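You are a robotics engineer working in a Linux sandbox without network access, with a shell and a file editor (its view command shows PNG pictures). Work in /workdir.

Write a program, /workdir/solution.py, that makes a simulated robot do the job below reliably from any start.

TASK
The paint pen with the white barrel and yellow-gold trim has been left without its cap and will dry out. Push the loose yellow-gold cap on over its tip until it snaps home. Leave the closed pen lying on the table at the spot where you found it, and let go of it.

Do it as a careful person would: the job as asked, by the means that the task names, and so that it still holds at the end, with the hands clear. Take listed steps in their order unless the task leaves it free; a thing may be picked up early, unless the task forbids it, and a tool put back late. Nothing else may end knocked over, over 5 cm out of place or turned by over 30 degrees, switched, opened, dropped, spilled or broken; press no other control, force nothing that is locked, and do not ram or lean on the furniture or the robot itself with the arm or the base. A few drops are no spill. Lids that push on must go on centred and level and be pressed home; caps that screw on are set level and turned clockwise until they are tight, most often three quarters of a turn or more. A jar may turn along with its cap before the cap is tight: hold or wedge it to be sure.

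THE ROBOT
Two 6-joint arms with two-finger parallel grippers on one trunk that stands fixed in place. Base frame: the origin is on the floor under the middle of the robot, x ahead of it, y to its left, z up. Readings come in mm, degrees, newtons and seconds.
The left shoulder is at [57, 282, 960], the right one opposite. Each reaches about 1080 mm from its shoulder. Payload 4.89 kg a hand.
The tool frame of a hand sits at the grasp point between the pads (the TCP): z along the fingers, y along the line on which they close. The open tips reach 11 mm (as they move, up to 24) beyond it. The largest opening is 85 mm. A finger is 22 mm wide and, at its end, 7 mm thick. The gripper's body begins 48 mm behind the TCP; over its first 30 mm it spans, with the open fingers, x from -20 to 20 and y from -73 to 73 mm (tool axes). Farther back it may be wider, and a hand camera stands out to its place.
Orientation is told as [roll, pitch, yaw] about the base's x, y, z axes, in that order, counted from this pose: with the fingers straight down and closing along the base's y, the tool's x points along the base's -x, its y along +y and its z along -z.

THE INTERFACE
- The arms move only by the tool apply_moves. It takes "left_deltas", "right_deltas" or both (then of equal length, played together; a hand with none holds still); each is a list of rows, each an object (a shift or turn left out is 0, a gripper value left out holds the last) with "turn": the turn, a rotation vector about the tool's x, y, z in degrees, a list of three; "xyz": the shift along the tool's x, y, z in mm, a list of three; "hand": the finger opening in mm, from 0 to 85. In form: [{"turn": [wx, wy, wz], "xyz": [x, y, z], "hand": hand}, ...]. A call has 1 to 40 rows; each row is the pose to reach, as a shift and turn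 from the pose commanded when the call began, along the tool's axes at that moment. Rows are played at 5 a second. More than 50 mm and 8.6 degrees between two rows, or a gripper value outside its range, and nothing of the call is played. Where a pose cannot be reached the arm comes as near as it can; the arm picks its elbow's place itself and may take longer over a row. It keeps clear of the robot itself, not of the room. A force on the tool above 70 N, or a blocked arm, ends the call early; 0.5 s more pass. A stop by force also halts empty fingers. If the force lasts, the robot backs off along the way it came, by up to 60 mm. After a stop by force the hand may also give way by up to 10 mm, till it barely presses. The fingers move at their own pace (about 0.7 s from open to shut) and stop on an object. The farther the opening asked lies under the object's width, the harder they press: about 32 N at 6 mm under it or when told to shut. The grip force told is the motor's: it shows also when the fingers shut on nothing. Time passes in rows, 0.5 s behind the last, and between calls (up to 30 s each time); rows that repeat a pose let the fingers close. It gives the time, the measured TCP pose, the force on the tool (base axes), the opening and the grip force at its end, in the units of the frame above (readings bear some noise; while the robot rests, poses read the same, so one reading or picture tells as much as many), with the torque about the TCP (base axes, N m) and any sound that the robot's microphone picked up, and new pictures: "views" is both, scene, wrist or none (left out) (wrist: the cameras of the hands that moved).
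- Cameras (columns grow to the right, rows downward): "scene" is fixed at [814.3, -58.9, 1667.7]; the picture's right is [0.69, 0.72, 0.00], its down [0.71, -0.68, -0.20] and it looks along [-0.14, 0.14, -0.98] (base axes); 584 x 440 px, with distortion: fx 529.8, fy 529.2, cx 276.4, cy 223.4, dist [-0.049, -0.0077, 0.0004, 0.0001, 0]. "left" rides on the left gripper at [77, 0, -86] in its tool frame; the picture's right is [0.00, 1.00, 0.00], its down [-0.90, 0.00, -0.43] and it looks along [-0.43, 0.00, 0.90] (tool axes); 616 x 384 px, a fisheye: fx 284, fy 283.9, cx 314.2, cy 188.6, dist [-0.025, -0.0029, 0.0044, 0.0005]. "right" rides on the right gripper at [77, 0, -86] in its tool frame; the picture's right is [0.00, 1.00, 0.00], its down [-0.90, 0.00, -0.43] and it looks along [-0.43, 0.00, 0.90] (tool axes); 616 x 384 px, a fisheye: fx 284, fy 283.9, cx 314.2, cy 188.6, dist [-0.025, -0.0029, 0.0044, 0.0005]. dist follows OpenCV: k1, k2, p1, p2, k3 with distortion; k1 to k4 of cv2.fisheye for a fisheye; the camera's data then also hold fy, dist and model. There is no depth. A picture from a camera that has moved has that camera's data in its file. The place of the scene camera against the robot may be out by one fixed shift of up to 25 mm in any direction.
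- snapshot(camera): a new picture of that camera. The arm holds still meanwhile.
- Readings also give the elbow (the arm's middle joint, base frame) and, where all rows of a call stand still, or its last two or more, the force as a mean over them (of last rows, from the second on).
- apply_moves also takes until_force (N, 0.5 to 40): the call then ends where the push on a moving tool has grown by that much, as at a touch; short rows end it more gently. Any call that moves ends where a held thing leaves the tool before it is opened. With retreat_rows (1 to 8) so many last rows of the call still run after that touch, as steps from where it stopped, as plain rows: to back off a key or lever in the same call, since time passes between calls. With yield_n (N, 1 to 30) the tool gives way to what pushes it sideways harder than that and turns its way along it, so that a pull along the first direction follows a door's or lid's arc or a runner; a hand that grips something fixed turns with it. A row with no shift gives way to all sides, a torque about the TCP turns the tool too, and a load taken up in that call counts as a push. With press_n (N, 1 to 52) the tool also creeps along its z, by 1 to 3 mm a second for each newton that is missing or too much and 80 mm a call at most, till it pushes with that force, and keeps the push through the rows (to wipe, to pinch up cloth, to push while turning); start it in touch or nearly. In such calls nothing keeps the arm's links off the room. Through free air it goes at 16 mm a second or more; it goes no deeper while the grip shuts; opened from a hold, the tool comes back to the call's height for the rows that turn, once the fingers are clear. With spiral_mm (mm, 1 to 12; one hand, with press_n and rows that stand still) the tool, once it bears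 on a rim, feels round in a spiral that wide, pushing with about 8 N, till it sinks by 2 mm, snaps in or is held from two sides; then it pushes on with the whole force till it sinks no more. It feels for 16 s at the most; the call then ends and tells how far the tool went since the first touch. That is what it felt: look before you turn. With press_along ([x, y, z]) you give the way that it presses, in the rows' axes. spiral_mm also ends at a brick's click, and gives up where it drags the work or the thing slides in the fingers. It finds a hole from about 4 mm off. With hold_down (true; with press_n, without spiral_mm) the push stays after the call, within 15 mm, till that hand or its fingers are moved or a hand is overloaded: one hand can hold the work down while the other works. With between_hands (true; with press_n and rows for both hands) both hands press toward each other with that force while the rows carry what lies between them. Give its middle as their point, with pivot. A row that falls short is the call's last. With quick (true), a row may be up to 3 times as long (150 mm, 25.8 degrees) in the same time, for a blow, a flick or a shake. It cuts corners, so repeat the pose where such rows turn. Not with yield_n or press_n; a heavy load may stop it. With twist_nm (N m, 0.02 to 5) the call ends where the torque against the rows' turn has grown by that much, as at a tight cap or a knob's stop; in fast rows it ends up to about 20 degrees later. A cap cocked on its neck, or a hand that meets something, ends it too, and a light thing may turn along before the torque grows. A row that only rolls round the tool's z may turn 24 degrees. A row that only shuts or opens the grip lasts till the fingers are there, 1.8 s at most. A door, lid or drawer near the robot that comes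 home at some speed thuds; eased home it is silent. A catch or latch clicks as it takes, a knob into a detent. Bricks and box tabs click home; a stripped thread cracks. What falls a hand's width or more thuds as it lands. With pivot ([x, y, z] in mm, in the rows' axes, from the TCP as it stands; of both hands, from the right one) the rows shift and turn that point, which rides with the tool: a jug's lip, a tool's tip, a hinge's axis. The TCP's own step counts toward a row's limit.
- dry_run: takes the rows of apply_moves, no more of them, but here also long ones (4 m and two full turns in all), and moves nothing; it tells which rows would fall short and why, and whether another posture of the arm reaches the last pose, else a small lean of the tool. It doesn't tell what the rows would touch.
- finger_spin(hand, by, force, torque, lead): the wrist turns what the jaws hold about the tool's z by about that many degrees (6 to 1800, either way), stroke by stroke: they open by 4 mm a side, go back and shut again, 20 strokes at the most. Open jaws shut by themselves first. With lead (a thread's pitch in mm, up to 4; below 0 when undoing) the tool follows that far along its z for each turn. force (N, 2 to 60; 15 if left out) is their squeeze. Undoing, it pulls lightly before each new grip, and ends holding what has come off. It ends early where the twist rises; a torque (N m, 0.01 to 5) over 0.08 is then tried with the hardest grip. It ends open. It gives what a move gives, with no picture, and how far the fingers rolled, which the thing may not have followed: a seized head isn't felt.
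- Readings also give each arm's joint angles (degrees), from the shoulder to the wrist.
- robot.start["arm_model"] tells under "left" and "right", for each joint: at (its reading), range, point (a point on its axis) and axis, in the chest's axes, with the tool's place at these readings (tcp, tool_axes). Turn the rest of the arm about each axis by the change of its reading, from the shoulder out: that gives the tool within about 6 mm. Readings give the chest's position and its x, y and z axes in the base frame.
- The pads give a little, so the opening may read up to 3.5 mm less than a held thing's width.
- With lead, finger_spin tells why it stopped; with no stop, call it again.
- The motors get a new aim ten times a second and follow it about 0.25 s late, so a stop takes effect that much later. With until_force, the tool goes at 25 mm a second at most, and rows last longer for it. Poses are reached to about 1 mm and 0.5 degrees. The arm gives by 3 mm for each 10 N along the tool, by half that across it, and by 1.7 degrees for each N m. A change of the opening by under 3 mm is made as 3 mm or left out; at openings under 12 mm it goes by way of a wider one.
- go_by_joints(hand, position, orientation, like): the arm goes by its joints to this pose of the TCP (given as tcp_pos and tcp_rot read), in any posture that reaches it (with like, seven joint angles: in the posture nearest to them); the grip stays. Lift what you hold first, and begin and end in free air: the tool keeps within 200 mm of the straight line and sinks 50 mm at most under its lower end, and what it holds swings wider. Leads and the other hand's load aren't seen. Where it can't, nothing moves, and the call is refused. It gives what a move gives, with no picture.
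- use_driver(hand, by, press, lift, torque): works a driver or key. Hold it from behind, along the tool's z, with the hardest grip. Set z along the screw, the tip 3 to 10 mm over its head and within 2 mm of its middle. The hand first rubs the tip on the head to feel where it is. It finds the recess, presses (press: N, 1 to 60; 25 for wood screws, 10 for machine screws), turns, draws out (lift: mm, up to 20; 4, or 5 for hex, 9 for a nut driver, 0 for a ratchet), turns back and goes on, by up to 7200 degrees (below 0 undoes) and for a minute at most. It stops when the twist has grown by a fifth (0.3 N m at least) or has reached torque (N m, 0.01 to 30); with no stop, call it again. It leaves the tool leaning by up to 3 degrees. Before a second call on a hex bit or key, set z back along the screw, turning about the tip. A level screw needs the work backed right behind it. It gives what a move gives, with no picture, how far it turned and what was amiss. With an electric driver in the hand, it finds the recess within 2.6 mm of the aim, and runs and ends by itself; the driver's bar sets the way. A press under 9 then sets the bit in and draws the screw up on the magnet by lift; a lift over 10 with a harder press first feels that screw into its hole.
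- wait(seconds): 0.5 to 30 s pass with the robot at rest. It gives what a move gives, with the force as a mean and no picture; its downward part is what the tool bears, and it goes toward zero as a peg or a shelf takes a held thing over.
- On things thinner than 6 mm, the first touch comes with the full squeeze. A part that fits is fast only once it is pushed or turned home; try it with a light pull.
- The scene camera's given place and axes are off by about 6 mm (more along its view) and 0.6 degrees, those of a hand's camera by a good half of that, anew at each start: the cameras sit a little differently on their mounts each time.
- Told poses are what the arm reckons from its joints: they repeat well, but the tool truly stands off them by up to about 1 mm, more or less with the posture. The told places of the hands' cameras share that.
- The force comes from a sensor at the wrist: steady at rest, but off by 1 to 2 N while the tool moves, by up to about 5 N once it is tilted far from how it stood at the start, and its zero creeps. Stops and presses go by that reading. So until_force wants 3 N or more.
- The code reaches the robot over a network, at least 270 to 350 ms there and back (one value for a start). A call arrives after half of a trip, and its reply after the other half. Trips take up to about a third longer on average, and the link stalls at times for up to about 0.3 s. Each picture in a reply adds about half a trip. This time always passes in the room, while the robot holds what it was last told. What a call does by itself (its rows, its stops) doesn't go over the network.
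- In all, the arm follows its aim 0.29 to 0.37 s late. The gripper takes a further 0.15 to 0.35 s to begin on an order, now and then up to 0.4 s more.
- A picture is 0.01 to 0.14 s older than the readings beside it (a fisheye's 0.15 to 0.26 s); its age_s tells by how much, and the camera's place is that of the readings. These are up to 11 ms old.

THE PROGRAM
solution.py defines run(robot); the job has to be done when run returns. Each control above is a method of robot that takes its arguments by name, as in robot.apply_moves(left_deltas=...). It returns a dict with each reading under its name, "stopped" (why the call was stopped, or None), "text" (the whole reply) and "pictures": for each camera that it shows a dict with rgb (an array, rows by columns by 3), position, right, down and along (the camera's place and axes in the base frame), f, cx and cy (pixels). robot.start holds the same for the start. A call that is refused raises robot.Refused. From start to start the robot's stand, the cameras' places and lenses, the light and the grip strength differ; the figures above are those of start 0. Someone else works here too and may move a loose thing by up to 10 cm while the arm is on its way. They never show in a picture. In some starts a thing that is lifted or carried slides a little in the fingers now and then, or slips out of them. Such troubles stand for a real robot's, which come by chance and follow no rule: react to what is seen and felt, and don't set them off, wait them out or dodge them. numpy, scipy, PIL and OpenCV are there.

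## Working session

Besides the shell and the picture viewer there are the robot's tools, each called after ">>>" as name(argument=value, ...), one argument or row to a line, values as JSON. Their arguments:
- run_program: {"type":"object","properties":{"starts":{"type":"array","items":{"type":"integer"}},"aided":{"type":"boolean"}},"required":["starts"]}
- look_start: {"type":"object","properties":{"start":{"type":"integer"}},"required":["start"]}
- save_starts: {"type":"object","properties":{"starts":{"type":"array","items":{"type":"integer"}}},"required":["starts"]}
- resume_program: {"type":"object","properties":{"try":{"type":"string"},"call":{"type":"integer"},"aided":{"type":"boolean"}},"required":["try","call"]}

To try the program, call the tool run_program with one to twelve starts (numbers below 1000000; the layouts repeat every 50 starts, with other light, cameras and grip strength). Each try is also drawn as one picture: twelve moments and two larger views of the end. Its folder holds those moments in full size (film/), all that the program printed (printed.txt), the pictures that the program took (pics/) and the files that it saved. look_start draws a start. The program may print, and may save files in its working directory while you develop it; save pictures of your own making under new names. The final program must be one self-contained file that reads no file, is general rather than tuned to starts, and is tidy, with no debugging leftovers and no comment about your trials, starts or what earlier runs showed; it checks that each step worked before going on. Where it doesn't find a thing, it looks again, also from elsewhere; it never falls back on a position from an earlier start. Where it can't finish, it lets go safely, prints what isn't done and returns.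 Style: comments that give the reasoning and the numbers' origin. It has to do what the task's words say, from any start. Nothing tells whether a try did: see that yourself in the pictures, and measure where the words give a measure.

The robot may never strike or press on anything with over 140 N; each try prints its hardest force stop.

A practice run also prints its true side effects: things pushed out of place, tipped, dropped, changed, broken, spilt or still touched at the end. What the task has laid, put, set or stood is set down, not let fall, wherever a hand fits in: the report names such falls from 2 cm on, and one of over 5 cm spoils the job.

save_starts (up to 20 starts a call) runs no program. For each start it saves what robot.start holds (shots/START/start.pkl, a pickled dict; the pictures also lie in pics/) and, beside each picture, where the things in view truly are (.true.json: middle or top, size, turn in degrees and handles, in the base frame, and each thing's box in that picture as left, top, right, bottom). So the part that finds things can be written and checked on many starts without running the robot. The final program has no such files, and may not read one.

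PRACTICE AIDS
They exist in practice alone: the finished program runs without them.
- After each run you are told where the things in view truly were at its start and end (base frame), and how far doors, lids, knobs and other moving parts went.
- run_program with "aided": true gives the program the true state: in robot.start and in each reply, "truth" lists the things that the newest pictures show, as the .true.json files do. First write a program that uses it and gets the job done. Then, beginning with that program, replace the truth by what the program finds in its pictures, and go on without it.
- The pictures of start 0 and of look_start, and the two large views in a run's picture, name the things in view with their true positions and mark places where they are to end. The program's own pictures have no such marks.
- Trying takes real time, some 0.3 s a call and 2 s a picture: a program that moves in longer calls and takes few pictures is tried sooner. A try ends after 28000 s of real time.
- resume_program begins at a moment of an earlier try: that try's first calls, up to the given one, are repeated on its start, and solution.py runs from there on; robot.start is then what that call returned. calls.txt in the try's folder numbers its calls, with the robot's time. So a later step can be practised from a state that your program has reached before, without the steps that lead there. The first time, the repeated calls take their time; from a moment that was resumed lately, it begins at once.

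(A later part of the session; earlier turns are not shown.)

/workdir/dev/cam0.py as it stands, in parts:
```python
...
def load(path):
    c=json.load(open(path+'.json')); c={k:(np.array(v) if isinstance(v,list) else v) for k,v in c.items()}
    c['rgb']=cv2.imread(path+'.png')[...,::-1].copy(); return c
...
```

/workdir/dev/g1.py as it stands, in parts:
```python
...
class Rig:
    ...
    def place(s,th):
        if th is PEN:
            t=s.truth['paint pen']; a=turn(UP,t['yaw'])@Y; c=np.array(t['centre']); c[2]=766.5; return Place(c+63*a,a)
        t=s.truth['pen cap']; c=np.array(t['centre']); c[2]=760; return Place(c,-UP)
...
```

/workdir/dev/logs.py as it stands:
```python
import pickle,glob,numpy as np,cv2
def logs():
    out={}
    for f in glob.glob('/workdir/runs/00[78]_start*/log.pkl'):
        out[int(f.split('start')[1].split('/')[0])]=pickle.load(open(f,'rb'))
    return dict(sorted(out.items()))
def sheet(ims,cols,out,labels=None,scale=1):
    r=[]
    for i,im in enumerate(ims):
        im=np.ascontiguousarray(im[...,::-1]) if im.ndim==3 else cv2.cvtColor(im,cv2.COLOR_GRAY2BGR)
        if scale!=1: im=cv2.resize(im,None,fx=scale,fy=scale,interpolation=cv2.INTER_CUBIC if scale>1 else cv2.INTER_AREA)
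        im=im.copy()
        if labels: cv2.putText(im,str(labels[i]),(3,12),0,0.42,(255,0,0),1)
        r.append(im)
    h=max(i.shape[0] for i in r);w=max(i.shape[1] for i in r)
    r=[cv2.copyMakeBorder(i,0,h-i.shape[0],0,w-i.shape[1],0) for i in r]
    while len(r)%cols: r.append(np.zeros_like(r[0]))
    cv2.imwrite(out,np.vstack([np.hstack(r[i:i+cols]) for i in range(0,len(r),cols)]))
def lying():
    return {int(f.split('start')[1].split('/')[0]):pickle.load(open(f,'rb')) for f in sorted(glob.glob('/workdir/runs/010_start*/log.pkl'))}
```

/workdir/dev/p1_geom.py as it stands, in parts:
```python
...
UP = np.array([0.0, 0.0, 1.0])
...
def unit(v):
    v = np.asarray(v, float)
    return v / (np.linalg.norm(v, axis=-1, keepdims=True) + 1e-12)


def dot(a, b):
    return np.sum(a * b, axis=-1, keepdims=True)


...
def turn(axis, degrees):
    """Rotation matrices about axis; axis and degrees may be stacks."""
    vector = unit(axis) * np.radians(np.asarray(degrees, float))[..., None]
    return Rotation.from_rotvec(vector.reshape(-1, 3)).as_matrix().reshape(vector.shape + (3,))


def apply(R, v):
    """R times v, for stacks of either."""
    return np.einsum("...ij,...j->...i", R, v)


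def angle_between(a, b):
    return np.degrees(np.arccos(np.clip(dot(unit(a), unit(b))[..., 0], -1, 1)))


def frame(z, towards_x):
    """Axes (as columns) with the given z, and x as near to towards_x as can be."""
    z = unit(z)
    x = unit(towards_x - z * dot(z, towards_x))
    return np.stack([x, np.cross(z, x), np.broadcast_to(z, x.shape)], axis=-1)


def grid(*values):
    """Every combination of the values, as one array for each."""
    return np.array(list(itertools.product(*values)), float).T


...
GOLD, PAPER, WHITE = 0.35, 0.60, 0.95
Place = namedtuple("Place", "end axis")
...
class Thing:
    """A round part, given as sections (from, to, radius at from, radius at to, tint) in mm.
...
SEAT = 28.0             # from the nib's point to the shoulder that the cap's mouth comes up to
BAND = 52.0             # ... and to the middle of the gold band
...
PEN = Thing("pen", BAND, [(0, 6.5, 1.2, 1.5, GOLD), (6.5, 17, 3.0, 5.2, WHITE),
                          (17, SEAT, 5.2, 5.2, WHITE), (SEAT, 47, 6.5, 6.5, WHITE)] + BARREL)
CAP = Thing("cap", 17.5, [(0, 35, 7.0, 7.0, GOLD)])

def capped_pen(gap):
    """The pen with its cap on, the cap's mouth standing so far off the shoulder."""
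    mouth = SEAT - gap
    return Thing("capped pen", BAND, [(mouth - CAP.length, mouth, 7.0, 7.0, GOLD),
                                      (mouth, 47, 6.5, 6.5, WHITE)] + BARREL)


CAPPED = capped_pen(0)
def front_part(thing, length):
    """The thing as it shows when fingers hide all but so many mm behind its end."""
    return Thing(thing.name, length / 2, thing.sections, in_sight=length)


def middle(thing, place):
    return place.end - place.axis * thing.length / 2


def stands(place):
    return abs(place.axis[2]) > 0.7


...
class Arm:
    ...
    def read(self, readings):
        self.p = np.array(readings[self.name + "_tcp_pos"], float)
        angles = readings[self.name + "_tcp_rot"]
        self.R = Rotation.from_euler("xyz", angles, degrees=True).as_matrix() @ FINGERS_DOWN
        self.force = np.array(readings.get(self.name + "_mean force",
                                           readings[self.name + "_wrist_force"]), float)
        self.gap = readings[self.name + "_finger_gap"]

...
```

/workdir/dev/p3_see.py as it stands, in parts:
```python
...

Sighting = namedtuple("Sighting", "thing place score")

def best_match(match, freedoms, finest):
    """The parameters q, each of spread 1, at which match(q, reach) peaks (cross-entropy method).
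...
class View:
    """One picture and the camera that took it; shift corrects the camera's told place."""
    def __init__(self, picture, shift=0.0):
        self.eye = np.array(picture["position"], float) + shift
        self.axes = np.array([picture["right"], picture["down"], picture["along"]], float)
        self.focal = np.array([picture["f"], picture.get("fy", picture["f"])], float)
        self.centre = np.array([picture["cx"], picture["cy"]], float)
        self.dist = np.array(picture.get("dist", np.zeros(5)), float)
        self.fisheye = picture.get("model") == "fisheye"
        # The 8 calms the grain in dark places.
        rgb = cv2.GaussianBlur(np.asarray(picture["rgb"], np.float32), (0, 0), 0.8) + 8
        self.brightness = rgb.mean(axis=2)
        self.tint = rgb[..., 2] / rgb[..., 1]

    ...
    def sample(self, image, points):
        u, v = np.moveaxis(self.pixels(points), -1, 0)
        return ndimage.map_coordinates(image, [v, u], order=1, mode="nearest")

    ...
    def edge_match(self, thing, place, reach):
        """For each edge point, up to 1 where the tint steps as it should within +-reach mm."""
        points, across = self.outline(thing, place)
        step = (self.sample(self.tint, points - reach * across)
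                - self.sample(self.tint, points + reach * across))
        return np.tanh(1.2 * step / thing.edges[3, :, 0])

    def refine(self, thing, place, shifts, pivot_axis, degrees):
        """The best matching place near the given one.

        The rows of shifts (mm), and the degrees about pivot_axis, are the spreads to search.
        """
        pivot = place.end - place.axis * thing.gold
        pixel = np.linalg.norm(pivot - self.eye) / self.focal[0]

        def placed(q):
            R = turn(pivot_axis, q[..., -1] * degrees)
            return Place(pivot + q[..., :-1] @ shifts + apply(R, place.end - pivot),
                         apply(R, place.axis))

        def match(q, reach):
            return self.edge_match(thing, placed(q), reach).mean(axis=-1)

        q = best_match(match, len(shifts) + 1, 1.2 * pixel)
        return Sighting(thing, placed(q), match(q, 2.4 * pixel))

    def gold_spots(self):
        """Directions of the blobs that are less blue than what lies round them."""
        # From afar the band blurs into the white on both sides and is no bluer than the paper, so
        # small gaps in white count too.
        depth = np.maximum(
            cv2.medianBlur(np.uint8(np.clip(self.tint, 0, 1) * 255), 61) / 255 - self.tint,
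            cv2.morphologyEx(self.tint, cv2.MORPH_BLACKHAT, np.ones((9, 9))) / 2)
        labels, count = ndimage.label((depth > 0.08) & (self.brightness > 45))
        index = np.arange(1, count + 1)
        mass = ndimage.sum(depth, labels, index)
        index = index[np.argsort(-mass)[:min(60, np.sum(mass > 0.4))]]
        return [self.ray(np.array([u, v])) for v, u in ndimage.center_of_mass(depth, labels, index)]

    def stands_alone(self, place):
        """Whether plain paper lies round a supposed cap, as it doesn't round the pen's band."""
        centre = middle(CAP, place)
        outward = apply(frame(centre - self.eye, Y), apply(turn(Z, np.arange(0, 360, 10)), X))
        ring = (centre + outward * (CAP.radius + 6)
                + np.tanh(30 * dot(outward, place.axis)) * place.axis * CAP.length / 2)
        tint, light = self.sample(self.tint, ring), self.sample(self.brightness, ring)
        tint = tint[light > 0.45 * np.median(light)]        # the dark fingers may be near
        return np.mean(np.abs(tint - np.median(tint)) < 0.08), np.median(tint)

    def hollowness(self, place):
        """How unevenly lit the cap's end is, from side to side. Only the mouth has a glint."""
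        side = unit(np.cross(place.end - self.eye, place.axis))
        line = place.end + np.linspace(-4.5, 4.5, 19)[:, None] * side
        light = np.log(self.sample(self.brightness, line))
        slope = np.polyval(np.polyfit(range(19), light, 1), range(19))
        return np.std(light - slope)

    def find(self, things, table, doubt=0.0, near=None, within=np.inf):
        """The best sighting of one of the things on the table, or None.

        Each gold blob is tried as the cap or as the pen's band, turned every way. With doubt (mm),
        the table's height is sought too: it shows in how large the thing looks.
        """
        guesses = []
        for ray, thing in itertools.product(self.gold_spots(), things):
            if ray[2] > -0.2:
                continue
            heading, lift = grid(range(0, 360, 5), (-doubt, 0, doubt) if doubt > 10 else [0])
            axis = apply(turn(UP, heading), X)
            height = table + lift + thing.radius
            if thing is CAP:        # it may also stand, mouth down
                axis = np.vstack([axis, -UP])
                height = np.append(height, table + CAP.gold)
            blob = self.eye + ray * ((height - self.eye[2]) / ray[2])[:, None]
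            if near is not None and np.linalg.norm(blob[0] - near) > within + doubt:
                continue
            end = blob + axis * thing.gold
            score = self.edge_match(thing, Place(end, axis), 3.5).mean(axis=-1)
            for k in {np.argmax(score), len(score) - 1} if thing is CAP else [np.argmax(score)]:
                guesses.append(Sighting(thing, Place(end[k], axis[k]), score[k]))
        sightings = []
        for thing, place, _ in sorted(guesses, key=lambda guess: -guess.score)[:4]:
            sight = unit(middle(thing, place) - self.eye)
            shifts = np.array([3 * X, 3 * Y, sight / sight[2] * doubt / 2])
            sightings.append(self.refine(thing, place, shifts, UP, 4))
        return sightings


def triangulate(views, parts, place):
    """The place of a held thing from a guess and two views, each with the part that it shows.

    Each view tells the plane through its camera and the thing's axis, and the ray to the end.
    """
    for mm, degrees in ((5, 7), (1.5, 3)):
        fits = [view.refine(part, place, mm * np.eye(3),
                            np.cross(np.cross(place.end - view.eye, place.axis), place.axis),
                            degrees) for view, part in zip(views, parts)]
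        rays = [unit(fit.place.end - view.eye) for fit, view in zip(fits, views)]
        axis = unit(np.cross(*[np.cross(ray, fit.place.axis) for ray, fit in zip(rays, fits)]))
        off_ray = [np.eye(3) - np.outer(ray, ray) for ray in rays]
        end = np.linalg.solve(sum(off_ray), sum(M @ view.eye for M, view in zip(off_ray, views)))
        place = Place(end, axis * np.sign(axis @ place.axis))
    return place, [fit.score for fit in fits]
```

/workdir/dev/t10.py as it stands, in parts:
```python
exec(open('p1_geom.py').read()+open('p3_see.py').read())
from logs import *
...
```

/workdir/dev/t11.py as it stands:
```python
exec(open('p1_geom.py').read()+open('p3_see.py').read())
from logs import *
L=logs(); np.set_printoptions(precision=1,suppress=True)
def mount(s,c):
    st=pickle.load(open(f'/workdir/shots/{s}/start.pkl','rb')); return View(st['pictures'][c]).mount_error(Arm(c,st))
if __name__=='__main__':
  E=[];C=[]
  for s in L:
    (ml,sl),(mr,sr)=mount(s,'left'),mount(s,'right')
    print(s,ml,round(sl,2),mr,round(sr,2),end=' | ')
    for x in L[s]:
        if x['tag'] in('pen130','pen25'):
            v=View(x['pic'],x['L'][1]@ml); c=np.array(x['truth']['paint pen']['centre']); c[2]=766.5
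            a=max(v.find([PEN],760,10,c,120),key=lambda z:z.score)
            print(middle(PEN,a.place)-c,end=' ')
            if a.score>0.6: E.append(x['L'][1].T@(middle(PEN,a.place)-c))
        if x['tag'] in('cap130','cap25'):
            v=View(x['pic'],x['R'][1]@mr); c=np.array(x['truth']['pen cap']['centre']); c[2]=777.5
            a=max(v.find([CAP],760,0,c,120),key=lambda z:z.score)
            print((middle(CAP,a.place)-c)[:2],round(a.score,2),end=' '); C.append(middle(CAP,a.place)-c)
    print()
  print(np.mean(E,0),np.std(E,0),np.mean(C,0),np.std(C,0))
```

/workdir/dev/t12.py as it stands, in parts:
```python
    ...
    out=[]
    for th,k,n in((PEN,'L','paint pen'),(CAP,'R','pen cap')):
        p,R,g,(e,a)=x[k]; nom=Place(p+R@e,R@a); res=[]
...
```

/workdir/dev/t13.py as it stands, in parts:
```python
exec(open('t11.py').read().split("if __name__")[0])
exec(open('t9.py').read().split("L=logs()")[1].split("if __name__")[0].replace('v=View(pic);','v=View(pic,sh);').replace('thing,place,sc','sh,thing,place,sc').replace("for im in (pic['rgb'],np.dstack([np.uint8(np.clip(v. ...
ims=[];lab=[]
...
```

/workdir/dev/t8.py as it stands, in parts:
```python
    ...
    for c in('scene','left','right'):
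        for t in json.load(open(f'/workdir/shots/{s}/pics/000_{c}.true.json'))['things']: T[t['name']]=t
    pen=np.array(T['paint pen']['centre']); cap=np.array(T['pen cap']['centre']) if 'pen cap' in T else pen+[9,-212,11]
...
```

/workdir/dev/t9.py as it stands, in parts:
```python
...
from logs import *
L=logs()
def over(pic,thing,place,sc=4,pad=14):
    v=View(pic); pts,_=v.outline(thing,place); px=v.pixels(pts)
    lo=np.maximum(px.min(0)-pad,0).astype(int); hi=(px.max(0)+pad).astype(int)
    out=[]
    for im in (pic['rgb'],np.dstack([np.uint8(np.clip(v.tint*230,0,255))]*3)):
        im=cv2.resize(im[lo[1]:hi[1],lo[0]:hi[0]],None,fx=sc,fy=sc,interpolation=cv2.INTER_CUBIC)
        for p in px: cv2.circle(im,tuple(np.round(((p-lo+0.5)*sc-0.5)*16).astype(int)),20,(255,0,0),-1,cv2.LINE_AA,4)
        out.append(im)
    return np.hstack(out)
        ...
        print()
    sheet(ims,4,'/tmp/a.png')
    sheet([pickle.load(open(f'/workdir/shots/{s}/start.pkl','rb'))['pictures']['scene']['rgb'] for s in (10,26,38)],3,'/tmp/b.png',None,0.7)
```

```bash
cd /workdir/dev; python - <<'EOF'
s=open('p3_see.py').read()
a=s.index('    def refine('); b=s.index('    def gold_spots')
s=s[:a]+'''    def refine(self, thing, place, shifts, turns):
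        """The best matching place near the given one.

        The rows of shifts (mm) and of turns (rotation vectors in degrees) are the spreads to search.
        """
        pivot = place.end - place.axis * thing.gold
        pixel = np.linalg.norm(pivot - self.eye) / self.focal[0]

        def placed(q):
            R = Rotation.from_rotvec(q[..., len(shifts):] @ turns, degrees=True).as_matrix()
            return Place(pivot + q[..., :len(shifts)] @ shifts + apply(R, place.end - pivot),
                         apply(R, place.axis))

        def match(q, reach):
            return self.edge_match(thing, placed(q), reach).mean(axis=-1)

        q = best_match(match, len(shifts) + len(turns), FIN * pixel)
        return Sighting(thing, placed(q), match(q, 2.4 * pixel))

'''+s[b:]
s=s.replace("self.refine(thing, place, shifts, UP, 4)","self.refine(thing, place, shifts, 4 * UP[None])")
s=s.replace('''        fits = [view.refine(part, place, mm * np.eye(3),
                            np.cross(np.cross(place.end - view.eye, place.axis), place.axis),
                            degrees) for view, part in zip(views, parts)]
''','''        turns = degrees * frame(place.axis, UP + X).T[:2]
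        fits = [view.refine(part, place, mm * np.eye(3), turns) for view, part in zip(views, parts)]
''')
s=s.replace("Sighting = named","FIN=1.2;GAIN=1.2;BLUR=0.8\nSighting = named").replace("np.tanh(1.2 * step","np.tanh(GAIN * step").replace("(0, 0), 0.8)","(0, 0), BLUR)")
open('p3_see.py','w').write(s)
EOF
cat > t15.py <<'EOF'
exec(open('t11.py').read().split("if __name__")[0])
D=[]
for s in (2,3,4,5,9,10,11,12,14,15,16):
    J=[x for x in L[s] if x['tag']=='join10']
    ml,mr=mount(s,'left')[0],mount(s,'right')[0]; x=J[0]; D.append((s,J,[x['L'][1]@ml,x['R'][1]@mr]))
C=Thing('cap',17.5,[(0,35,6.7,6.7,GOLD)])
for FIN,GAIN,BLUR in ((1.2,1.2,.8),(2,1.2,1.3),(2,0.6,1.3),(3,0.6,2),(3,1.2,2),(1.2,0.3,0.8)):
    print(FIN,GAIN,BLUR)
    for th,parts,k in((PEN,[front_part(PEN,56)]*2,'L'),(PEN,[PEN]*2,'L'),(C,[front_part(C,11),C],'R')):
        A=[]
        for s,J,sh in D:
            V=[View(J[i]['pic'],sh[i]) for i in (0,1)]
            p,R,g,(e,a)=J[0][k]; nom=Place(p+R@e,R@a); pl,sc=triangulate(V,parts,nom)
            A.append(np.degrees(R.T@np.cross(nom.axis,pl.axis))@np.array([Y,np.cross(Y,a)]).T)
        A=np.array(A); print('  ',th.name,A[:,0],A[:,1],np.sqrt((A**2).mean(0)))
EOF
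python t15.py
```

```text
1.2 1.2 0.8
   pen [-0.8 -0.6 -1.2 -1.7 -1.4 -1.1 -0.5 -1.1 -1.1 -0.7 -0.8] [-0.   0.1  0.3 -0.3  0.4  0.2  0.1 -0.5  1.   0.3 -0.1] [1.  0.4]
   pen [-0.4  0.2 -0.7 -0.6 -0.4 -0.4 -0.1 -0.5 -0.3 -0.  -0.6] [-0.1  0.   0.1 -0.3  0.2  0.1  0.1 -0.3  0.7  0.1 -0.2] [0.4 0.3]
   cap [-4.  -2.2 -3.  -2.8 -1.3 -2.6 -2.2 -1.  -0.3 -4.2 -3.4] [-0.2  0.4  0.4  0.4  0.3  0.5 -0.1  0.1  0.6 -1.2 -0.9] [2.7 0.6]
2 1.2 1.3
   pen [-1.1 -0.4 -1.4 -1.5 -1.2 -1.3 -0.8 -1.  -1.1 -0.7 -1.5] [-0.   0.2  0.2 -0.3  0.3  0.1  0.1 -0.5  0.9  0.2 -0.2] [1.1 0.4]
   pen [-0.5  0.1 -0.7 -0.7 -0.4 -0.4 -0.2 -0.7 -0.4 -0.2 -0.7] [-0.2 -0.1 -0.  -0.2  0.1  0.   0.  -0.5  0.6  0.  -0.2] [0.5 0.3]
   cap [-3.8 -1.3 -0.6 -1.6 -0.7 -2.1 -2.6 -1.7 -1.4 -2.5 -2.7] [ 0.2 -0.   0.4  0.7  0.1  0.8  0.5 -0.7  0.2 -1.1 -0.5] [2.1 0.6]
2 0.6 1.3
   pen [-1.1 -0.5 -1.5 -1.6 -1.3 -1.3 -0.9 -1.  -1.1 -0.8 -1.6] [-0.1  0.1  0.1 -0.2  0.2  0.1 -0.  -0.6  0.8  0.1 -0.4] [1.2 0.3]
   pen [-0.5  0.1 -0.8 -0.7 -0.4 -0.4 -0.2 -0.7 -0.4 -0.2 -0.7] [-0.2 -0.1 -0.  -0.2  0.1  0.   0.  -0.5  0.6  0.  -0.2] [0.5 0.3]
   cap [-3.4 -1.2 -0.9 -1.8 -0.8 -1.5 -2.  -1.5 -1.5 -1.7 -2.4] [ 0.2 -0.2  0.3  0.5  0.1  0.7  0.5 -1.2  0.1 -1.1 -0.5] [1.8 0.6]
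3 0.6 2
   pen [-1.1 -0.6 -1.4 -1.5 -1.3 -1.2 -0.8 -1.1 -1.1 -0.9 -1.4] [-0.1  0.   0.  -0.2  0.2  0.  -0.  -0.6  0.6  0.1 -0.4] [1.2 0.3]
   pen [-0.6  0.  -0.9 -0.7 -0.4 -0.4 -0.2 -0.7 -0.5 -0.2 -0.7] [-0.2 -0.3 -0.3 -0.3 -0.1 -0.1 -0.1 -0.7  0.4 -0.  -0.3] [0.5 0.3]
   cap [-1.3 -0.6 -0.6 -1.2 -0.5 -0.5 -0.2 -0.6 -1.  -0.8 -0.9] [ 0.4 -0.9  0.4  1.2 -0.1  2.4  1.1  2.4 -0.4 -0.2  0.3] [0.8 1.2]
3 1.2 2
   pen [-1.1 -0.5 -1.3 -1.5 -1.2 -1.2 -0.8 -1.1 -1.  -0.8 -1.4] [-0.2  0.   0.1 -0.3  0.2  0.  -0.1 -0.6  0.7  0.  -0.5] [1.1 0.3]
   pen [-0.6  0.  -0.8 -0.7 -0.4 -0.5 -0.2 -0.7 -0.5 -0.2 -0.7] [-0.3 -0.3 -0.3 -0.3 -0.1 -0.1 -0.1 -0.7  0.4 -0.1 -0.3] [0.5 0.3]
   cap [-1.5 -0.4 -0.5 -1.1 -0.5 -0.7  0.  -0.9 -1.  -0.9 -0.9] [ 0.7 -0.6  0.5  1.5  0.3  2.4  1.3  3.5 -0.2 -0.   0.8] [0.9 1.5]
1.2 0.3 0.8
   pen [-0.8 -0.6 -1.7 -1.7 -1.4 -1.2 -0.6 -0.5 -1.2 -0.6 -0.8] [-0.1  0.   0.3 -0.4  0.4  0.1  0.  -0.5  1.   0.2 -0.3] [1.1 0.4]
   pen [-0.3  0.2 -0.7 -0.6 -0.4 -0.4 -0.2 -0.4 -0.3 -0.1 -0.6] [-0.1  0.   0.1 -0.2  0.2  0.1  0.1 -0.4  0.7  0.1 -0.2] [0.4 0.3]
   cap [-3.9 -1.9 -2.2 -2.6 -0.6 -2.5 -2.5 -1.1 -1.8 -3.4 -3. ] [-0.2  0.5  0.4  0.4  0.2  0.2 -0.  -0.2  0.5 -1.3 -0.7] [2.5 0.5]
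```

```bash
cd /workdir/dev; cat > t16.py <<'EOF'
exec(open('t15.py').read().split("for FIN")[0])
exec(open('t9.py').read().split("L=logs()")[1].split("if __name__")[0].replace('v=View(pic);','v=View(pic,sh);').replace('thing,place,sc','sh,thing,place,sc').replace("(pic['rgb'],np.dstack([np.uint8(np.clip(v.tint*230,0,255))]*3))","(np.dstack([np.uint8(np.clip((v.tint-.25)*450,0,255))]*3),)"))
ims=[]
for FIN,GAIN,BLUR in ((1.2,1.2,.8),(2,1.2,1.0),(3,1.2,1.0)):
    for n in (6,8,11):
        A=[]
        for s,J,sh in D:
            V=[View(J[i]['pic'],sh[i]) for i in (0,1)]
            p,R,g,(e,a)=J[0]['R']; nom=Place(p+R@e,R@a); pl,sc=triangulate(V,[front_part(C,n),C],nom)
            A.append(np.degrees(R.T@np.cross(nom.axis,pl.axis))@np.array([Y,np.cross(Y,a)]).T)
            if FIN==1.2 and n==11 and s in(2,5,14,15,16): ims.append(over(J[0]['pic'],sh[0],front_part(C,n),V[0].refine(front_part(C,n),pl,np.eye(3),3*frame(pl.axis,UP).T[:2]).place,4,12))
        A=np.array(A); print(FIN,n,A[:,0],A[:,1],np.sqrt((A**2).mean(0)))
sheet(ims,5,'/tmp/a.png')
EOF
python t16.py
```

```text
1.2 6 [-6.  -3.  -3.9 -4.2 -4.1 -3.9 -3.7 -1.8 -3.6 -5.1 -6.3] [-0.2  0.5  0.4  0.5  0.3  0.4 -0.1 -0.3  0.6 -1.4 -0.8] [4.3 0.6]
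1.2 8 [-5.1 -3.1 -3.1 -3.3 -2.5 -3.6 -4.  -1.9 -2.3 -4.8 -5.3] [-0.2  0.5  0.4  0.5  0.3  0.5  0.  -0.3  0.6 -1.4 -0.8] [3.7 0.6]
1.2 11 [-4.  -2.2 -3.  -2.8 -1.3 -2.6 -2.2 -1.  -0.3 -4.2 -3.4] [-0.2  0.4  0.4  0.4  0.3  0.5 -0.1  0.1  0.6 -1.2 -0.9] [2.7 0.6]
2 6 [-6.8 -1.5 -0.9 -3.1 -2.3 -3.8 -6.1 -4.1 -3.8 -2.9 -6.2] [ 0.3  0.2  0.5  0.6  0.4  0.5  0.5 -0.9  0.3 -1.1 -0.4] [4.2 0.6]
2 8 [-6.8 -1.3 -0.8 -2.6 -2.4 -3.5 -4.7 -4.  -3.7 -3.1 -5.5] [ 0.3  0.2  0.5  0.6  0.3  0.7  0.5 -0.5  0.4 -1.1 -0.4] [3.9 0.6]
2 11 [-4.  -1.2 -0.7 -1.7 -0.7 -2.2 -2.5 -1.5 -1.6 -2.3 -3.9] [ 0.2  0.1  0.5  0.6  0.3  0.7  0.5 -0.5  0.3 -1.2 -0.6] [2.3 0.6]
3 6 [-2.4  0.3 -0.2 -0.7 -0.3 -1.4 -0.6 -2.1 -0.4 -0.8 -1.7] [ 0.  -0.6  0.6  0.5  0.1  2.   0.9  3.7  0.1 -0.8 -0.5] [1.2 1.4]
3 8 [-2.   0.2 -0.1 -0.7 -0.4 -0.9 -0.6 -5.8 -0.5 -0.7 -1.1] [ 0.1 -0.6  0.6  0.5  0.1  2.   1.   3.7  0.  -0.7 -0.6] [1.9 1.4]
3 11 [-1.8  0.3 -0.2 -0.4  0.  -0.2 -0.3  0.2 -0.2 -0.7 -1.3] [ 0.1 -0.6  0.6  0.4  0.1  1.8  1.  -0.7  0.1 -0.7 -0.6] [0.7 0.8]
```

View /tmp/a.png

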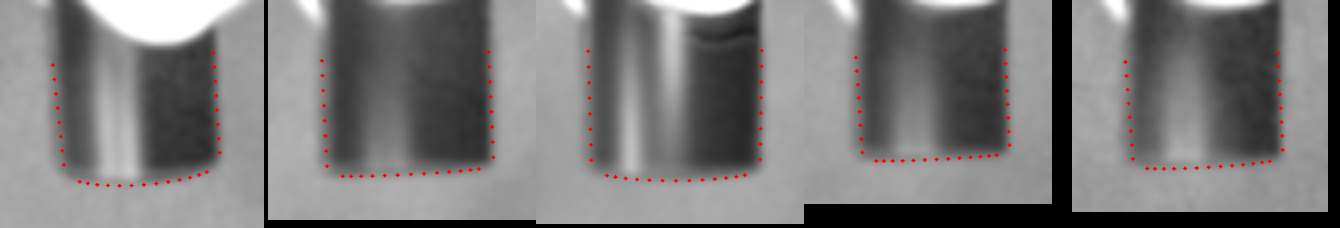

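```bash
cd /workdir/dev; python - <<'EOF'
s=open('p3_see.py').read()
s=s.replace("FIN=1.2;GAIN=1.2;BLUR=0.8\n","").replace("GAIN * step","1.2 * step").replace("(0, 0), BLUR)","(0, 0), 0.8)")
s=s.replace("q = best_match(match, len(shifts) + len(turns), FIN * pixel)\n        return Sighting(thing, placed(q), match(q, 2.4 * pixel))",
"q = best_match(match, len(shifts) + len(turns), max(1.2 * pixel, 0.95))\n        return Sighting(thing, placed(q), match(q, max(2.4 * pixel, 1.2)))")
open('p3_see.py','w').write(s)
s=open('p1_geom.py').read()
s=s.replace("[(0, 35, 7.0, 7.0, GOLD)]","[(0, 35, 6.8, 6.8, GOLD)]").replace("mouth, 7.0, 7.0, GOLD","mouth, 6.8, 6.8, GOLD")
open('p1_geom.py','w').write(s)
EOF
cat > t17.py <<'EOF'
exec(open('t15.py').read().split("for FIN")[0])
rng=np.random.default_rng(1)
for s,J,sh in D:
    V=[View(J[i]['pic'],sh[i]) for i in (0,1)]
    print(s,end=' ')
    for th,parts,k in((PEN,[PEN]*2,'L'),(CAP,[front_part(CAP,11),CAP],'R')):
        p,R,g,(e,a)=J[0][k]; nom=Place(p+R@e,R@a); res=[]
        for i in range(7):
            T=turn(R[:,1],rng.uniform(-10,10)*(i>0)); piv=p+19*R[:,2]
            guess=Place(piv+T@(nom.end-piv)+R@[rng.uniform(-6,6),0,rng.uniform(-3,3)]*(i>0),T@nom.axis)
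            pl,sc=triangulate(V,parts,guess); res.append((pl,sc))
        pl,sc=res[0]
        print(th.name,R.T@(pl.end-nom.end),round(angle_between(pl.axis,nom.axis),1),np.round(sc,2).tolist(),'spr',np.array([np.linalg.norm(r[0].end-pl.end) for r in res[1:]]).max().round(1),np.array([angle_between(r[0].axis,pl.axis) for r in res[1:]]).max().round(1),min(round(float(min(r[1])),2) for r in res[1:]),end=' ')
    print()
print('closed')
for s in L:
    ml,mr=mount(s,'left')[0],mount(s,'right')[0]
    J=[x for x in L[s] if x['tag']=='closed2']
    if not J: continue
    V=[View(J[0]['pic'],J[0]['L'][1]@ml),View(J[1]['pic'],J[0]['R'][1]@mr)]
    p,R,g,(e,a)=J[0]['L']; nom=Place(p+R@e,R@a); pl,sc=triangulate(V,[CAPPED]*2,nom)
    def gap(v,pl):
        G=np.arange(-2,6.1,.25); return G[np.argmax([v.edge_match(capped_pen(g),pl,0.8).mean() for g in G])]
    print(s,R.T@(pl.end-nom.end),np.round(sc,2).tolist(),middle(PEN,pl)-J[1]['truth']['paint pen']['centre'],np.linalg.norm(np.subtract(J[1]['truth']['paint pen']['centre'],J[1]['truth']['pen cap']['centre'])).round(1),end=' ')
    for x in L[s]:
        if x['tag']=='laid50':
            v=View(x['pic'],x['L'][1]@ml); a=sorted(v.find([PEN,CAPPED],760),key=lambda z:-z.score)
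            print([(z.thing.name,round(float(z.score),2)) for z in a[:3]],middle(PEN,a[0].place)-x['truth']['paint pen']['centre'],end=' ')
            print([round(float(v.refine(capped_pen(g),a[0].place,2*np.eye(3),2*UP[None]).score),3) for g in(-1,0,1,2,3)])
EOF
python t17.py
```

```text
2 pen [-0.8  0.5  0.2] 0.4 [0.57, 0.42] spr 0.1 0.0 0.42 cap [-1.1 -1.9  0.1] 2.2 [0.64, 0.72] spr 0.1 0.5 0.64 
3 pen [-1.1  0.6  1.3] 0.1 [0.53, 0.47] spr 0.0 0.0 0.47 cap [-0.8 -0.5  0.8] 0.5 [0.7, 0.77] spr 0.0 0.1 0.7 
4 pen [-1.   0.4  0.3] 0.7 [0.53, 0.47] spr 0.2 0.0 0.47 cap [0.7 0.2 0.2] 0.6 [0.72, 0.8] spr 0.1 0.3 0.72 
5 pen [ 0.1  0.5 -0.9] 0.7 [0.56, 0.42] spr 0.0 0.0 0.42 cap [ 2.  -2.1  0.1] 0.8 [0.76, 0.64] spr 0.1 0.3 0.64 
9 pen [1.2 0.7 0.4] 0.4 [0.52, 0.47] spr 0.1 0.0 0.47 cap [ 0.6 -1.1  1.6] 0.4 [0.72, 0.78] spr 0.1 0.4 0.72 
10 pen [ 0.2  0.3 -0.1] 0.4 [0.57, 0.43] spr 0.0 0.0 0.43 cap [ 2.4 -2.6  0. ] 0.9 [0.66, 0.63] spr 0.1 0.1 0.63 
11 pen [ 0.3 -0.1  0.2] 0.2 [0.57, 0.42] spr 0.0 0.0 0.42 cap [ 1.7 -0.9 -0.3] 1.2 [0.63, 0.7] spr 0.0 0.3 0.63 
12 pen [-0.7  0.7  0.1] 0.7 [0.57, 0.39] spr 0.1 0.0 0.39 cap [ 0.2 -2.   0. ] 0.5 [0.64, 0.6] spr 0.7 2.8 0.59 
14 pen [-0.3 -1.2 -0.9] 0.7 [0.53, 0.48] spr 0.1 0.0 0.48 cap [-0.4 -2.  -0.5] 0.6 [0.69, 0.82] spr 0.1 0.7 0.69 
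15 pen [-0.4 -0.1  0.3] 0.1 [0.58, 0.45] spr 0.1 0.0 0.45 cap [ 0.1 -1.6  0.6] 1.9 [0.68, 0.68] spr 0.1 0.3 0.67 
16 pen [-0.5 -0.1  0.3] 0.7 [0.57, 0.44] spr 0.0 0.0 0.44 cap [-0.2 -2.1  0.4] 1.1 [0.61, 0.67] spr 0.1 0.2 0.61 
closed
2 [-0.7 -0.  -0.9] [0.57, 0.48] [-0.3  0.1  1. ] 54.0 [('capped pen', 0.73), ('pen', 0.54), ('capped pen', 0.16)] [ 0.3 -0.1 -1.5] [0.717, 0.726, 0.727, 0.717, 0.698]
3 [0.2 0.2 0.6] [0.58, 0.55] [ 0.5 -1.   0.3] 54.2 [('capped pen', 0.69), ('pen', 0.58), ('pen', 0.18)] [ 0.3  1.2 -0.5] [0.685, 0.695, 0.694, 0.676, 0.647]
4 [-0.1  0.1  0.4] [0.57, 0.55] [-0.4  0.1  0.5] 53.1 [('capped pen', 0.71), ('pen', 0.57), ('pen', 0.19)] [ 0.3 -1.6 -1.5] [0.701, 0.714, 0.716, 0.702, 0.676]
5 [ 0.3  0.1 -1.4] [0.6, 0.49] [-0.3  0.8  2.1] 54.0 [('capped pen', 0.69), ('pen', 0.52), ('pen', 0.18)] [-0.1 -0.1 -1.5] [0.684, 0.69, 0.69, 0.68, 0.662]
9 [2.  0.6 0. ] [0.57, 0.55] [0.  0.8 0.3] 53.3 [('capped pen', 0.67), ('pen', 0.55), ('capped pen', 0.23)] [ 0.6  2.2 -1.5] [0.653, 0.671, 0.674, 0.662, 0.642]
10 [ 0.2 -0.1 -0.5] [0.6, 0.49] [-1.1 -0.   0.8] 53.8 [('capped pen', 0.64), ('pen', 0.49), ('pen', 0.18)] [-0.1  0.6 -0.5] [0.638, 0.645, 0.64, 0.618, 0.586]
11 [ 0.6 -0.4 -0.7] [0.59, 0.49] [-1.2 -0.4  0.7] 53.8 [('capped pen', 0.63), ('pen', 0.49), ('pen', 0.22)] [-0.9  0.6 -0.5] [0.619, 0.628, 0.626, 0.609, 0.581]
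12 [-5.6  0.6  0.6] [0.61, 0.41] [-1.  -0.2  0.5] 54.5 [('capped pen', 0.71), ('pen', 0.52), ('capped pen', 0.17)] [ 1.5  0.  -1.5] [0.704, 0.713, 0.716, 0.71, 0.696]
14 [ 0.4 -1.2 -1.5] [0.58, 0.56] [-1.4  0.3  1.1] 53.9 [('capped pen', 0.71), ('pen', 0.58), ('capped pen', 0.17)] [-0.1  0.7 -1.5] [0.7, 0.713, 0.717, 0.702, 0.674]
15 [ 0.2 -0.4 -0.1] [0.61, 0.51] [-0.1 -0.4  0.7] 54.0 [('capped pen', 0.65), ('pen', 0.49), ('capped pen', 0.21)] [-0.   0.6 -0.5] [0.638, 0.647, 0.644, 0.624, 0.59]
16 [-14.    2.    0.4] [0.22, 0.28] [-12.1  -3.6   3.9] 58.5 [('capped pen', 0.55), ('pen', 0.55), ('pen', 0.16)] [-1.1  3.3 -0.5] [0.598, 0.63, 0.651, 0.661, 0.665]
```

```bash
cd /workdir/dev; python - <<'EOF'
s=open('p3_see.py').read()
a=s.index('    def stands_alone'); b=s.index('def triangulate')
s=s[:a]+'''    def stands_alone(self, place):
        """Whether plain paper lies round a supposed cap, as it doesn't round the pen's band."""
        centre = middle(CAP, place)
        outward = apply(frame(centre - self.eye, Y), apply(turn(Z, np.arange(0, 360, 10)), X))
        ring = (centre + outward * (CAP.radius + 5)
                + np.tanh(30 * dot(outward, place.axis)) * place.axis * CAP.length / 2)
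        tint, light = self.sample(self.tint, ring), self.sample(self.brightness, ring)
        tint = tint[light > 0.45 * np.median(light)]        # the dark fingers may be near
        usual = np.median(tint)
        return abs(usual - PAPER) < 0.2 and np.mean(np.abs(tint - usual) < 0.06) > 0.75

    def is_mouth(self, place):
        """Whether the cap's end that faces the camera is the open one.

        From side to side the flat top is evenly lit, to 2 %; the bore varies by 10 % and more.
        """
        across = np.linspace(-4.5, 4.5, 19)
        side = unit(np.cross(place.end - self.eye, place.axis))
        light = np.log(self.sample(self.brightness, place.end + across[:, None] * side))
        return np.std(light - np.polyval(np.polyfit(across, light, 1), across)) > 0.05

    def tint_along(self, place, backs):
        """The tint on the pen's near side, so far behind the nib."""
        sight = place.end - self.eye
        near = -unit(sight - place.axis * (sight @ place.axis))
        side = np.cross(near, place.axis)
        line = place.end - np.asarray(backs)[:, None] * place.axis
        # A glint makes gold look white, but never on both flanks at once.
        return np.min([self.sample(self.tint, line + 5.6 * near + 3.2 * way * side)
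                       for way in (-1, 1)], axis=0)

    def wears_cap(self, place):
        """Whether the pen's neck looks more like its band than like its barrel."""
        neck, band, barrel = self.tint_along(place, [16, BAND, 40])
        return neck - band < barrel - neck

    def cap_gap(self, place):
        """How far the cap's mouth stands off the pen's shoulder, in mm.

        It is measured against the band's rear edge: both go from gold to white, so blur shifts
        them alike.
        """
        def edge(about, width):
            backs = about + np.arange(-width, width, 0.1)
            rise = self.tint_along(place, backs + 0.7) - self.tint_along(place, backs - 0.7)
            return np.average(backs, weights=np.clip(rise - rise.max() / 2, 1e-9, None))

        return (edge(BAND + 5, 4) - BAND - 5) - (edge(SEAT - 3, 8) - SEAT)

    def find(self, thing, table, doubt=0.0, near=None):
        """The cap, or the pen with or without it, as it is seen on the table; or None.

        Each gold blob is tried as the cap or as the pen's band, turned every way. With doubt (mm),
        the table's height is sought too: it shows in how large the thing looks.
        """
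        shapes = [CAP] if thing is CAP else [PEN, CAPPED]
        heading, lift = grid(range(0, 360, 5), (-doubt, 0, doubt) if doubt > 10 else [0])
        axis, height = apply(turn(UP, heading), X), table + lift + thing.radius
        if thing is CAP:        # it may also stand, mouth down
            axis, height = np.vstack([axis, -UP]), np.append(height, table + CAP.gold)
        guesses = []
        for ray, shape in itertools.product(self.gold_spots(), shapes):
            blob = self.eye + ray * ((height - self.eye[2]) / min(ray[2], -1e-3))[:, None]
            # A thing is moved by 100 mm at most, and may roll a little farther.
            if ray[2] > -0.2 or (near is not None and np.linalg.norm(blob[0] - near) > 180):
                continue
            end = blob + axis * shape.gold
            score = self.edge_match(shape, Place(end, axis), 3.5).mean(axis=-1)
            for k in {np.argmax(score), len(score) - 1} if thing is CAP else [np.argmax(score)]:
                guesses.append(Sighting(shape, Place(end[k], axis[k]), score[k]))
        sightings = []
        for shape, place, _ in sorted(guesses, key=lambda guess: -guess.score)[:5]:
            sight = middle(shape, place) - self.eye
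            shifts = np.array([3 * X, 3 * Y, sight / sight[2] * doubt / 2])
            seen = self.refine(shape, place, shifts, 4 * UP[None])
            # In full sight a thing matches by 0.5 to 0.8. Nothing else on the table passes for
            # the pen by 0.3, but any gold patch is a fair match for the plain cap.
            if (seen.score > 0.5 and self.stands_alone(seen.place) if thing is CAP
                    else seen.score > 0.38):
                sightings.append(seen)
        if not sightings:
            return None
        seen = max(sightings, key=lambda sighting: sighting.score)
        if thing is CAP:
            return seen
        return seen._replace(thing=CAPPED if self.wears_cap(seen.place) else PEN)


'''+s[b:]
s=s.replace("return place, [fit.score for fit in fits]","return place, min(fit.score for fit in fits)")
open('p3_see.py','w').write(s)
EOF
cat > t18.py <<'EOF'
exec(open('t11.py').read().split("if __name__")[0])
import json,time
t0=time.time()
for s in range(40):
    st=pickle.load(open(f'/workdir/shots/{s}/start.pkl','rb')); T={}
    for c in('scene','left','right'):
        for t in json.load(open(f'/workdir/shots/{s}/pics/000_{c}.true.json'))['things']: T[t['name']]=t
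    pen=np.array(T['paint pen']['centre']); cap=np.array(T['pen cap']['centre']) if 'pen cap' in T else pen+[9,-212,11]
    o=[]
    for c in('scene','left','right'):
        v=View(st['pictures'][c]); a=v.find(PEN,750,50); b=v.find(CAP,760)
        o.append((a and f'{a.thing.name[:3]} {np.linalg.norm((middle(PEN,a.place)-pen)[:2]):.0f} {a.score:.2f}',b and f'{"st" if stands(b.place) else "ly"} {np.linalg.norm((middle(CAP,b.place)-cap)[:2]):.0f} {b.score:.2f}'))
    print(s,*[f'{a} / {b} |' for a,b in o], '%.2f %.2f'%(mount(s,'left')[1],mount(s,'right')[1]))
print(time.time()-t0)
for s in L:
    ml,mr=mount(s,'left')[0],mount(s,'right')[0]; print(s,end=' ')
    for x in L[s]:
        if x['tag'] in('cap130','cap60','cap25'):
            b=View(x['pic'],x['R'][1]@mr).find(CAP,760); print(b and (stands(b.place).item(),round(float(np.linalg.norm(middle(CAP,b.place)-x['truth']['pen cap']['centre'])),1)),end=' ')
        if x['tag']=='laid50':
            v=View(x['pic'],x['L'][1]@ml); a=v.find(PEN,760); print(a.thing.name,round(v.cap_gap(a.place),2),end=' ')
    print()
EOF
python t18.py
```

```text
0 pen 19 0.60 / st 20 0.73 | None / None | pen 31 0.41 / ly 306 0.63 | 0.74 0.68
1 pen 2 0.63 / st 5 0.74 | None / ly 9 0.75 | pen 112 0.40 / ly 11 0.84 | 0.77 0.66
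2 pen 2 0.62 / st 1 0.71 | pen 12 0.59 / None | None / ly 7 0.85 | 0.72 0.60
3 pen 3 0.59 / st 6 0.73 | pen 1 0.46 / ly 7 0.76 | pen 30 0.41 / None | 0.75 0.66
4 pen 6 0.61 / st 8 0.76 | pen 29 0.52 / None | None / ly 5 0.87 | 0.77 0.61
5 pen 7 0.62 / st 2 0.77 | pen 6 0.52 / st 14 0.72 | pen 30 0.41 / ly 14 0.57 | 0.75 0.69
6 pen 12 0.51 / st 25 0.81 | pen 8 0.43 / None | pen 30 0.38 / st 1 0.84 | 0.70 0.69
7 pen 10 0.56 / st 11 0.78 | pen 9 0.55 / None | None / ly 11 0.87 | 0.64 0.68
8 pen 14 0.57 / st 4 0.80 | None / ly 30 0.72 | None / ly 6 0.89 | 0.74 0.66
9 pen 4 0.59 / st 5 0.74 | pen 8 0.54 / None | None / None | 0.66 0.66
10 pen 12 0.57 / st 15 0.77 | pen 2 0.53 / None | None / ly 801 0.57 | 0.73 0.69
11 pen 4 0.63 / st 9 0.71 | pen 4 0.62 / ly 15 0.73 | None / ly 21 0.86 | 0.72 0.57
12 pen 2 0.58 / st 0 0.71 | pen 9 0.56 / ly 226 0.50 | pen 33 0.44 / None | 0.66 0.68
13 pen 7 0.59 / st 11 0.80 | None / ly 18 0.75 | None / ly 12 0.91 | 0.74 0.69
14 pen 9 0.54 / st 9 0.69 | pen 4 0.58 / None | pen 32 0.42 / ly 231 0.58 | 0.71 0.67
15 pen 9 0.62 / st 9 0.76 | None / ly 7 0.72 | None / ly 8 0.86 | 0.77 0.66
16 pen 9 0.53 / st 7 0.76 | pen 7 0.55 / ly 10 0.73 | None / ly 7 0.88 | 0.74 0.63
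17 pen 14 0.56 / st 16 0.71 | pen 8 0.54 / ly 217 0.52 | pen 27 0.42 / None | 0.62 0.68
18 pen 3 0.62 / st 6 0.77 | None / None | None / ly 8 0.89 | 0.75 0.58
19 pen 12 0.58 / st 11 0.68 | pen 4 0.55 / None | pen 34 0.39 / ly 304 0.64 | 0.65 0.68
20 pen 6 0.61 / st 4 0.74 | None / ly 6 0.75 | pen 28 0.39 / ly 280 0.57 | 0.76 0.67
21 pen 16 0.53 / st 15 0.74 | pen 12 0.57 / None | pen 42 0.40 / ly 11 0.86 | 0.77 0.70
22 pen 11 0.55 / st 12 0.73 | pen 10 0.50 / None | None / ly 7 0.87 | 0.63 0.56
23 pen 6 0.60 / st 6 0.73 | None / ly 29 0.73 | None / ly 6 0.86 | 0.76 0.65
24 pen 10 0.55 / st 14 0.73 | pen 9 0.59 / None | None / ly 8 0.86 | 0.65 0.62
25 pen 1 0.61 / st 3 0.71 | None / ly 5 0.75 | pen 25 0.39 / None | 0.75 0.67
26 pen 9 0.54 / st 11 0.76 | None / ly 13 0.70 | None / ly 7 0.86 | 0.76 0.58
27 pen 5 0.55 / st 6 0.78 | pen 8 0.58 / None | None / ly 5 0.82 | 0.75 0.60
28 pen 4 0.61 / st 3 0.75 | pen 8 0.55 / None | None / ly 7 0.80 | 0.62 0.67
29 pen 14 0.56 / st 12 0.79 | pen 9 0.52 / ly 1016 0.54 | None / ly 11 0.84 | 0.64 0.56
30 pen 9 0.62 / st 8 0.79 | pen 9 0.56 / None | None / ly 16 0.84 | 0.68 0.58
31 pen 7 0.51 / st 6 0.72 | pen 5 0.55 / None | None / ly 16 0.87 | 0.72 0.61
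32 pen 12 0.59 / st 10 0.75 | pen 5 0.55 / None | None / ly 282 0.53 | 0.72 0.70
33 pen 6 0.60 / st 4 0.75 | pen 15 0.58 / None | pen 10 0.40 / st 2 0.78 | 0.71 0.64
34 pen 13 0.59 / st 12 0.78 | pen 11 0.58 / None | pen 42 0.43 / None | 0.76 0.71
35 pen 12 0.55 / st 9 0.77 | pen 9 0.45 / None | pen 25 0.41 / None | 0.75 0.69
36 pen 6 0.59 / st 10 0.76 | pen 9 0.61 / None | None / ly 8 0.88 | 0.76 0.63
37 pen 6 0.58 / st 7 0.74 | None / ly 22 0.72 | None / ly 6 0.84 | 0.77 0.69
38 pen 9 0.58 / st 8 0.74 | pen 10 0.57 / None | None / ly 3 0.86 | 0.64 0.68
39 pen 13 0.60 / st 20 0.77 | pen 1 0.60 / None | None / ly 20 0.85 | 0.77 0.68
149.41569709777832
1 (True, 2.2) (True, 1.2) (True, 1.0) 
2 (True, 1.0) (True, 0.6) (True, 0.8) capped pen -0.1 
3 (True, 1.7) (True, 1.1) (True, 1.2) capped pen -0.1 
4 (True, 2.1) (True, 1.7) (True, 2.4) capped pen 0.19 
5 (True, 3.7) (True, 3.7) (True, 3.9) capped pen -0.28 
6 (True, 2.2) (True, 2.1) (True, 2.2) 
7 (True, 1.1) (True, 0.6) (True, 0.9) 
8 (True, 2.5) (True, 2.6) (True, 2.8) 
9 (True, 1.3) (True, 1.9) (True, 2.0) capped pen -0.06 
10 (True, 4.0) (True, 4.3) (True, 4.6) capped pen -0.19 
11 (True, 1.9) (True, 2.8) (True, 3.2) capped pen -0.3 
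12 (True, 1.0) (True, 1.4) (True, 1.6) capped pen -0.23 
13 (True, 1.7) (True, 1.3) (True, 1.3) 
14 (True, 0.7) (True, 0.6) (True, 0.6) capped pen 0.14 
15 (True, 3.3) (True, 2.8) (True, 2.8) capped pen -0.0 
16 (True, 1.6) (True, 1.9) (True, 2.2) capped pen 3.05 
```

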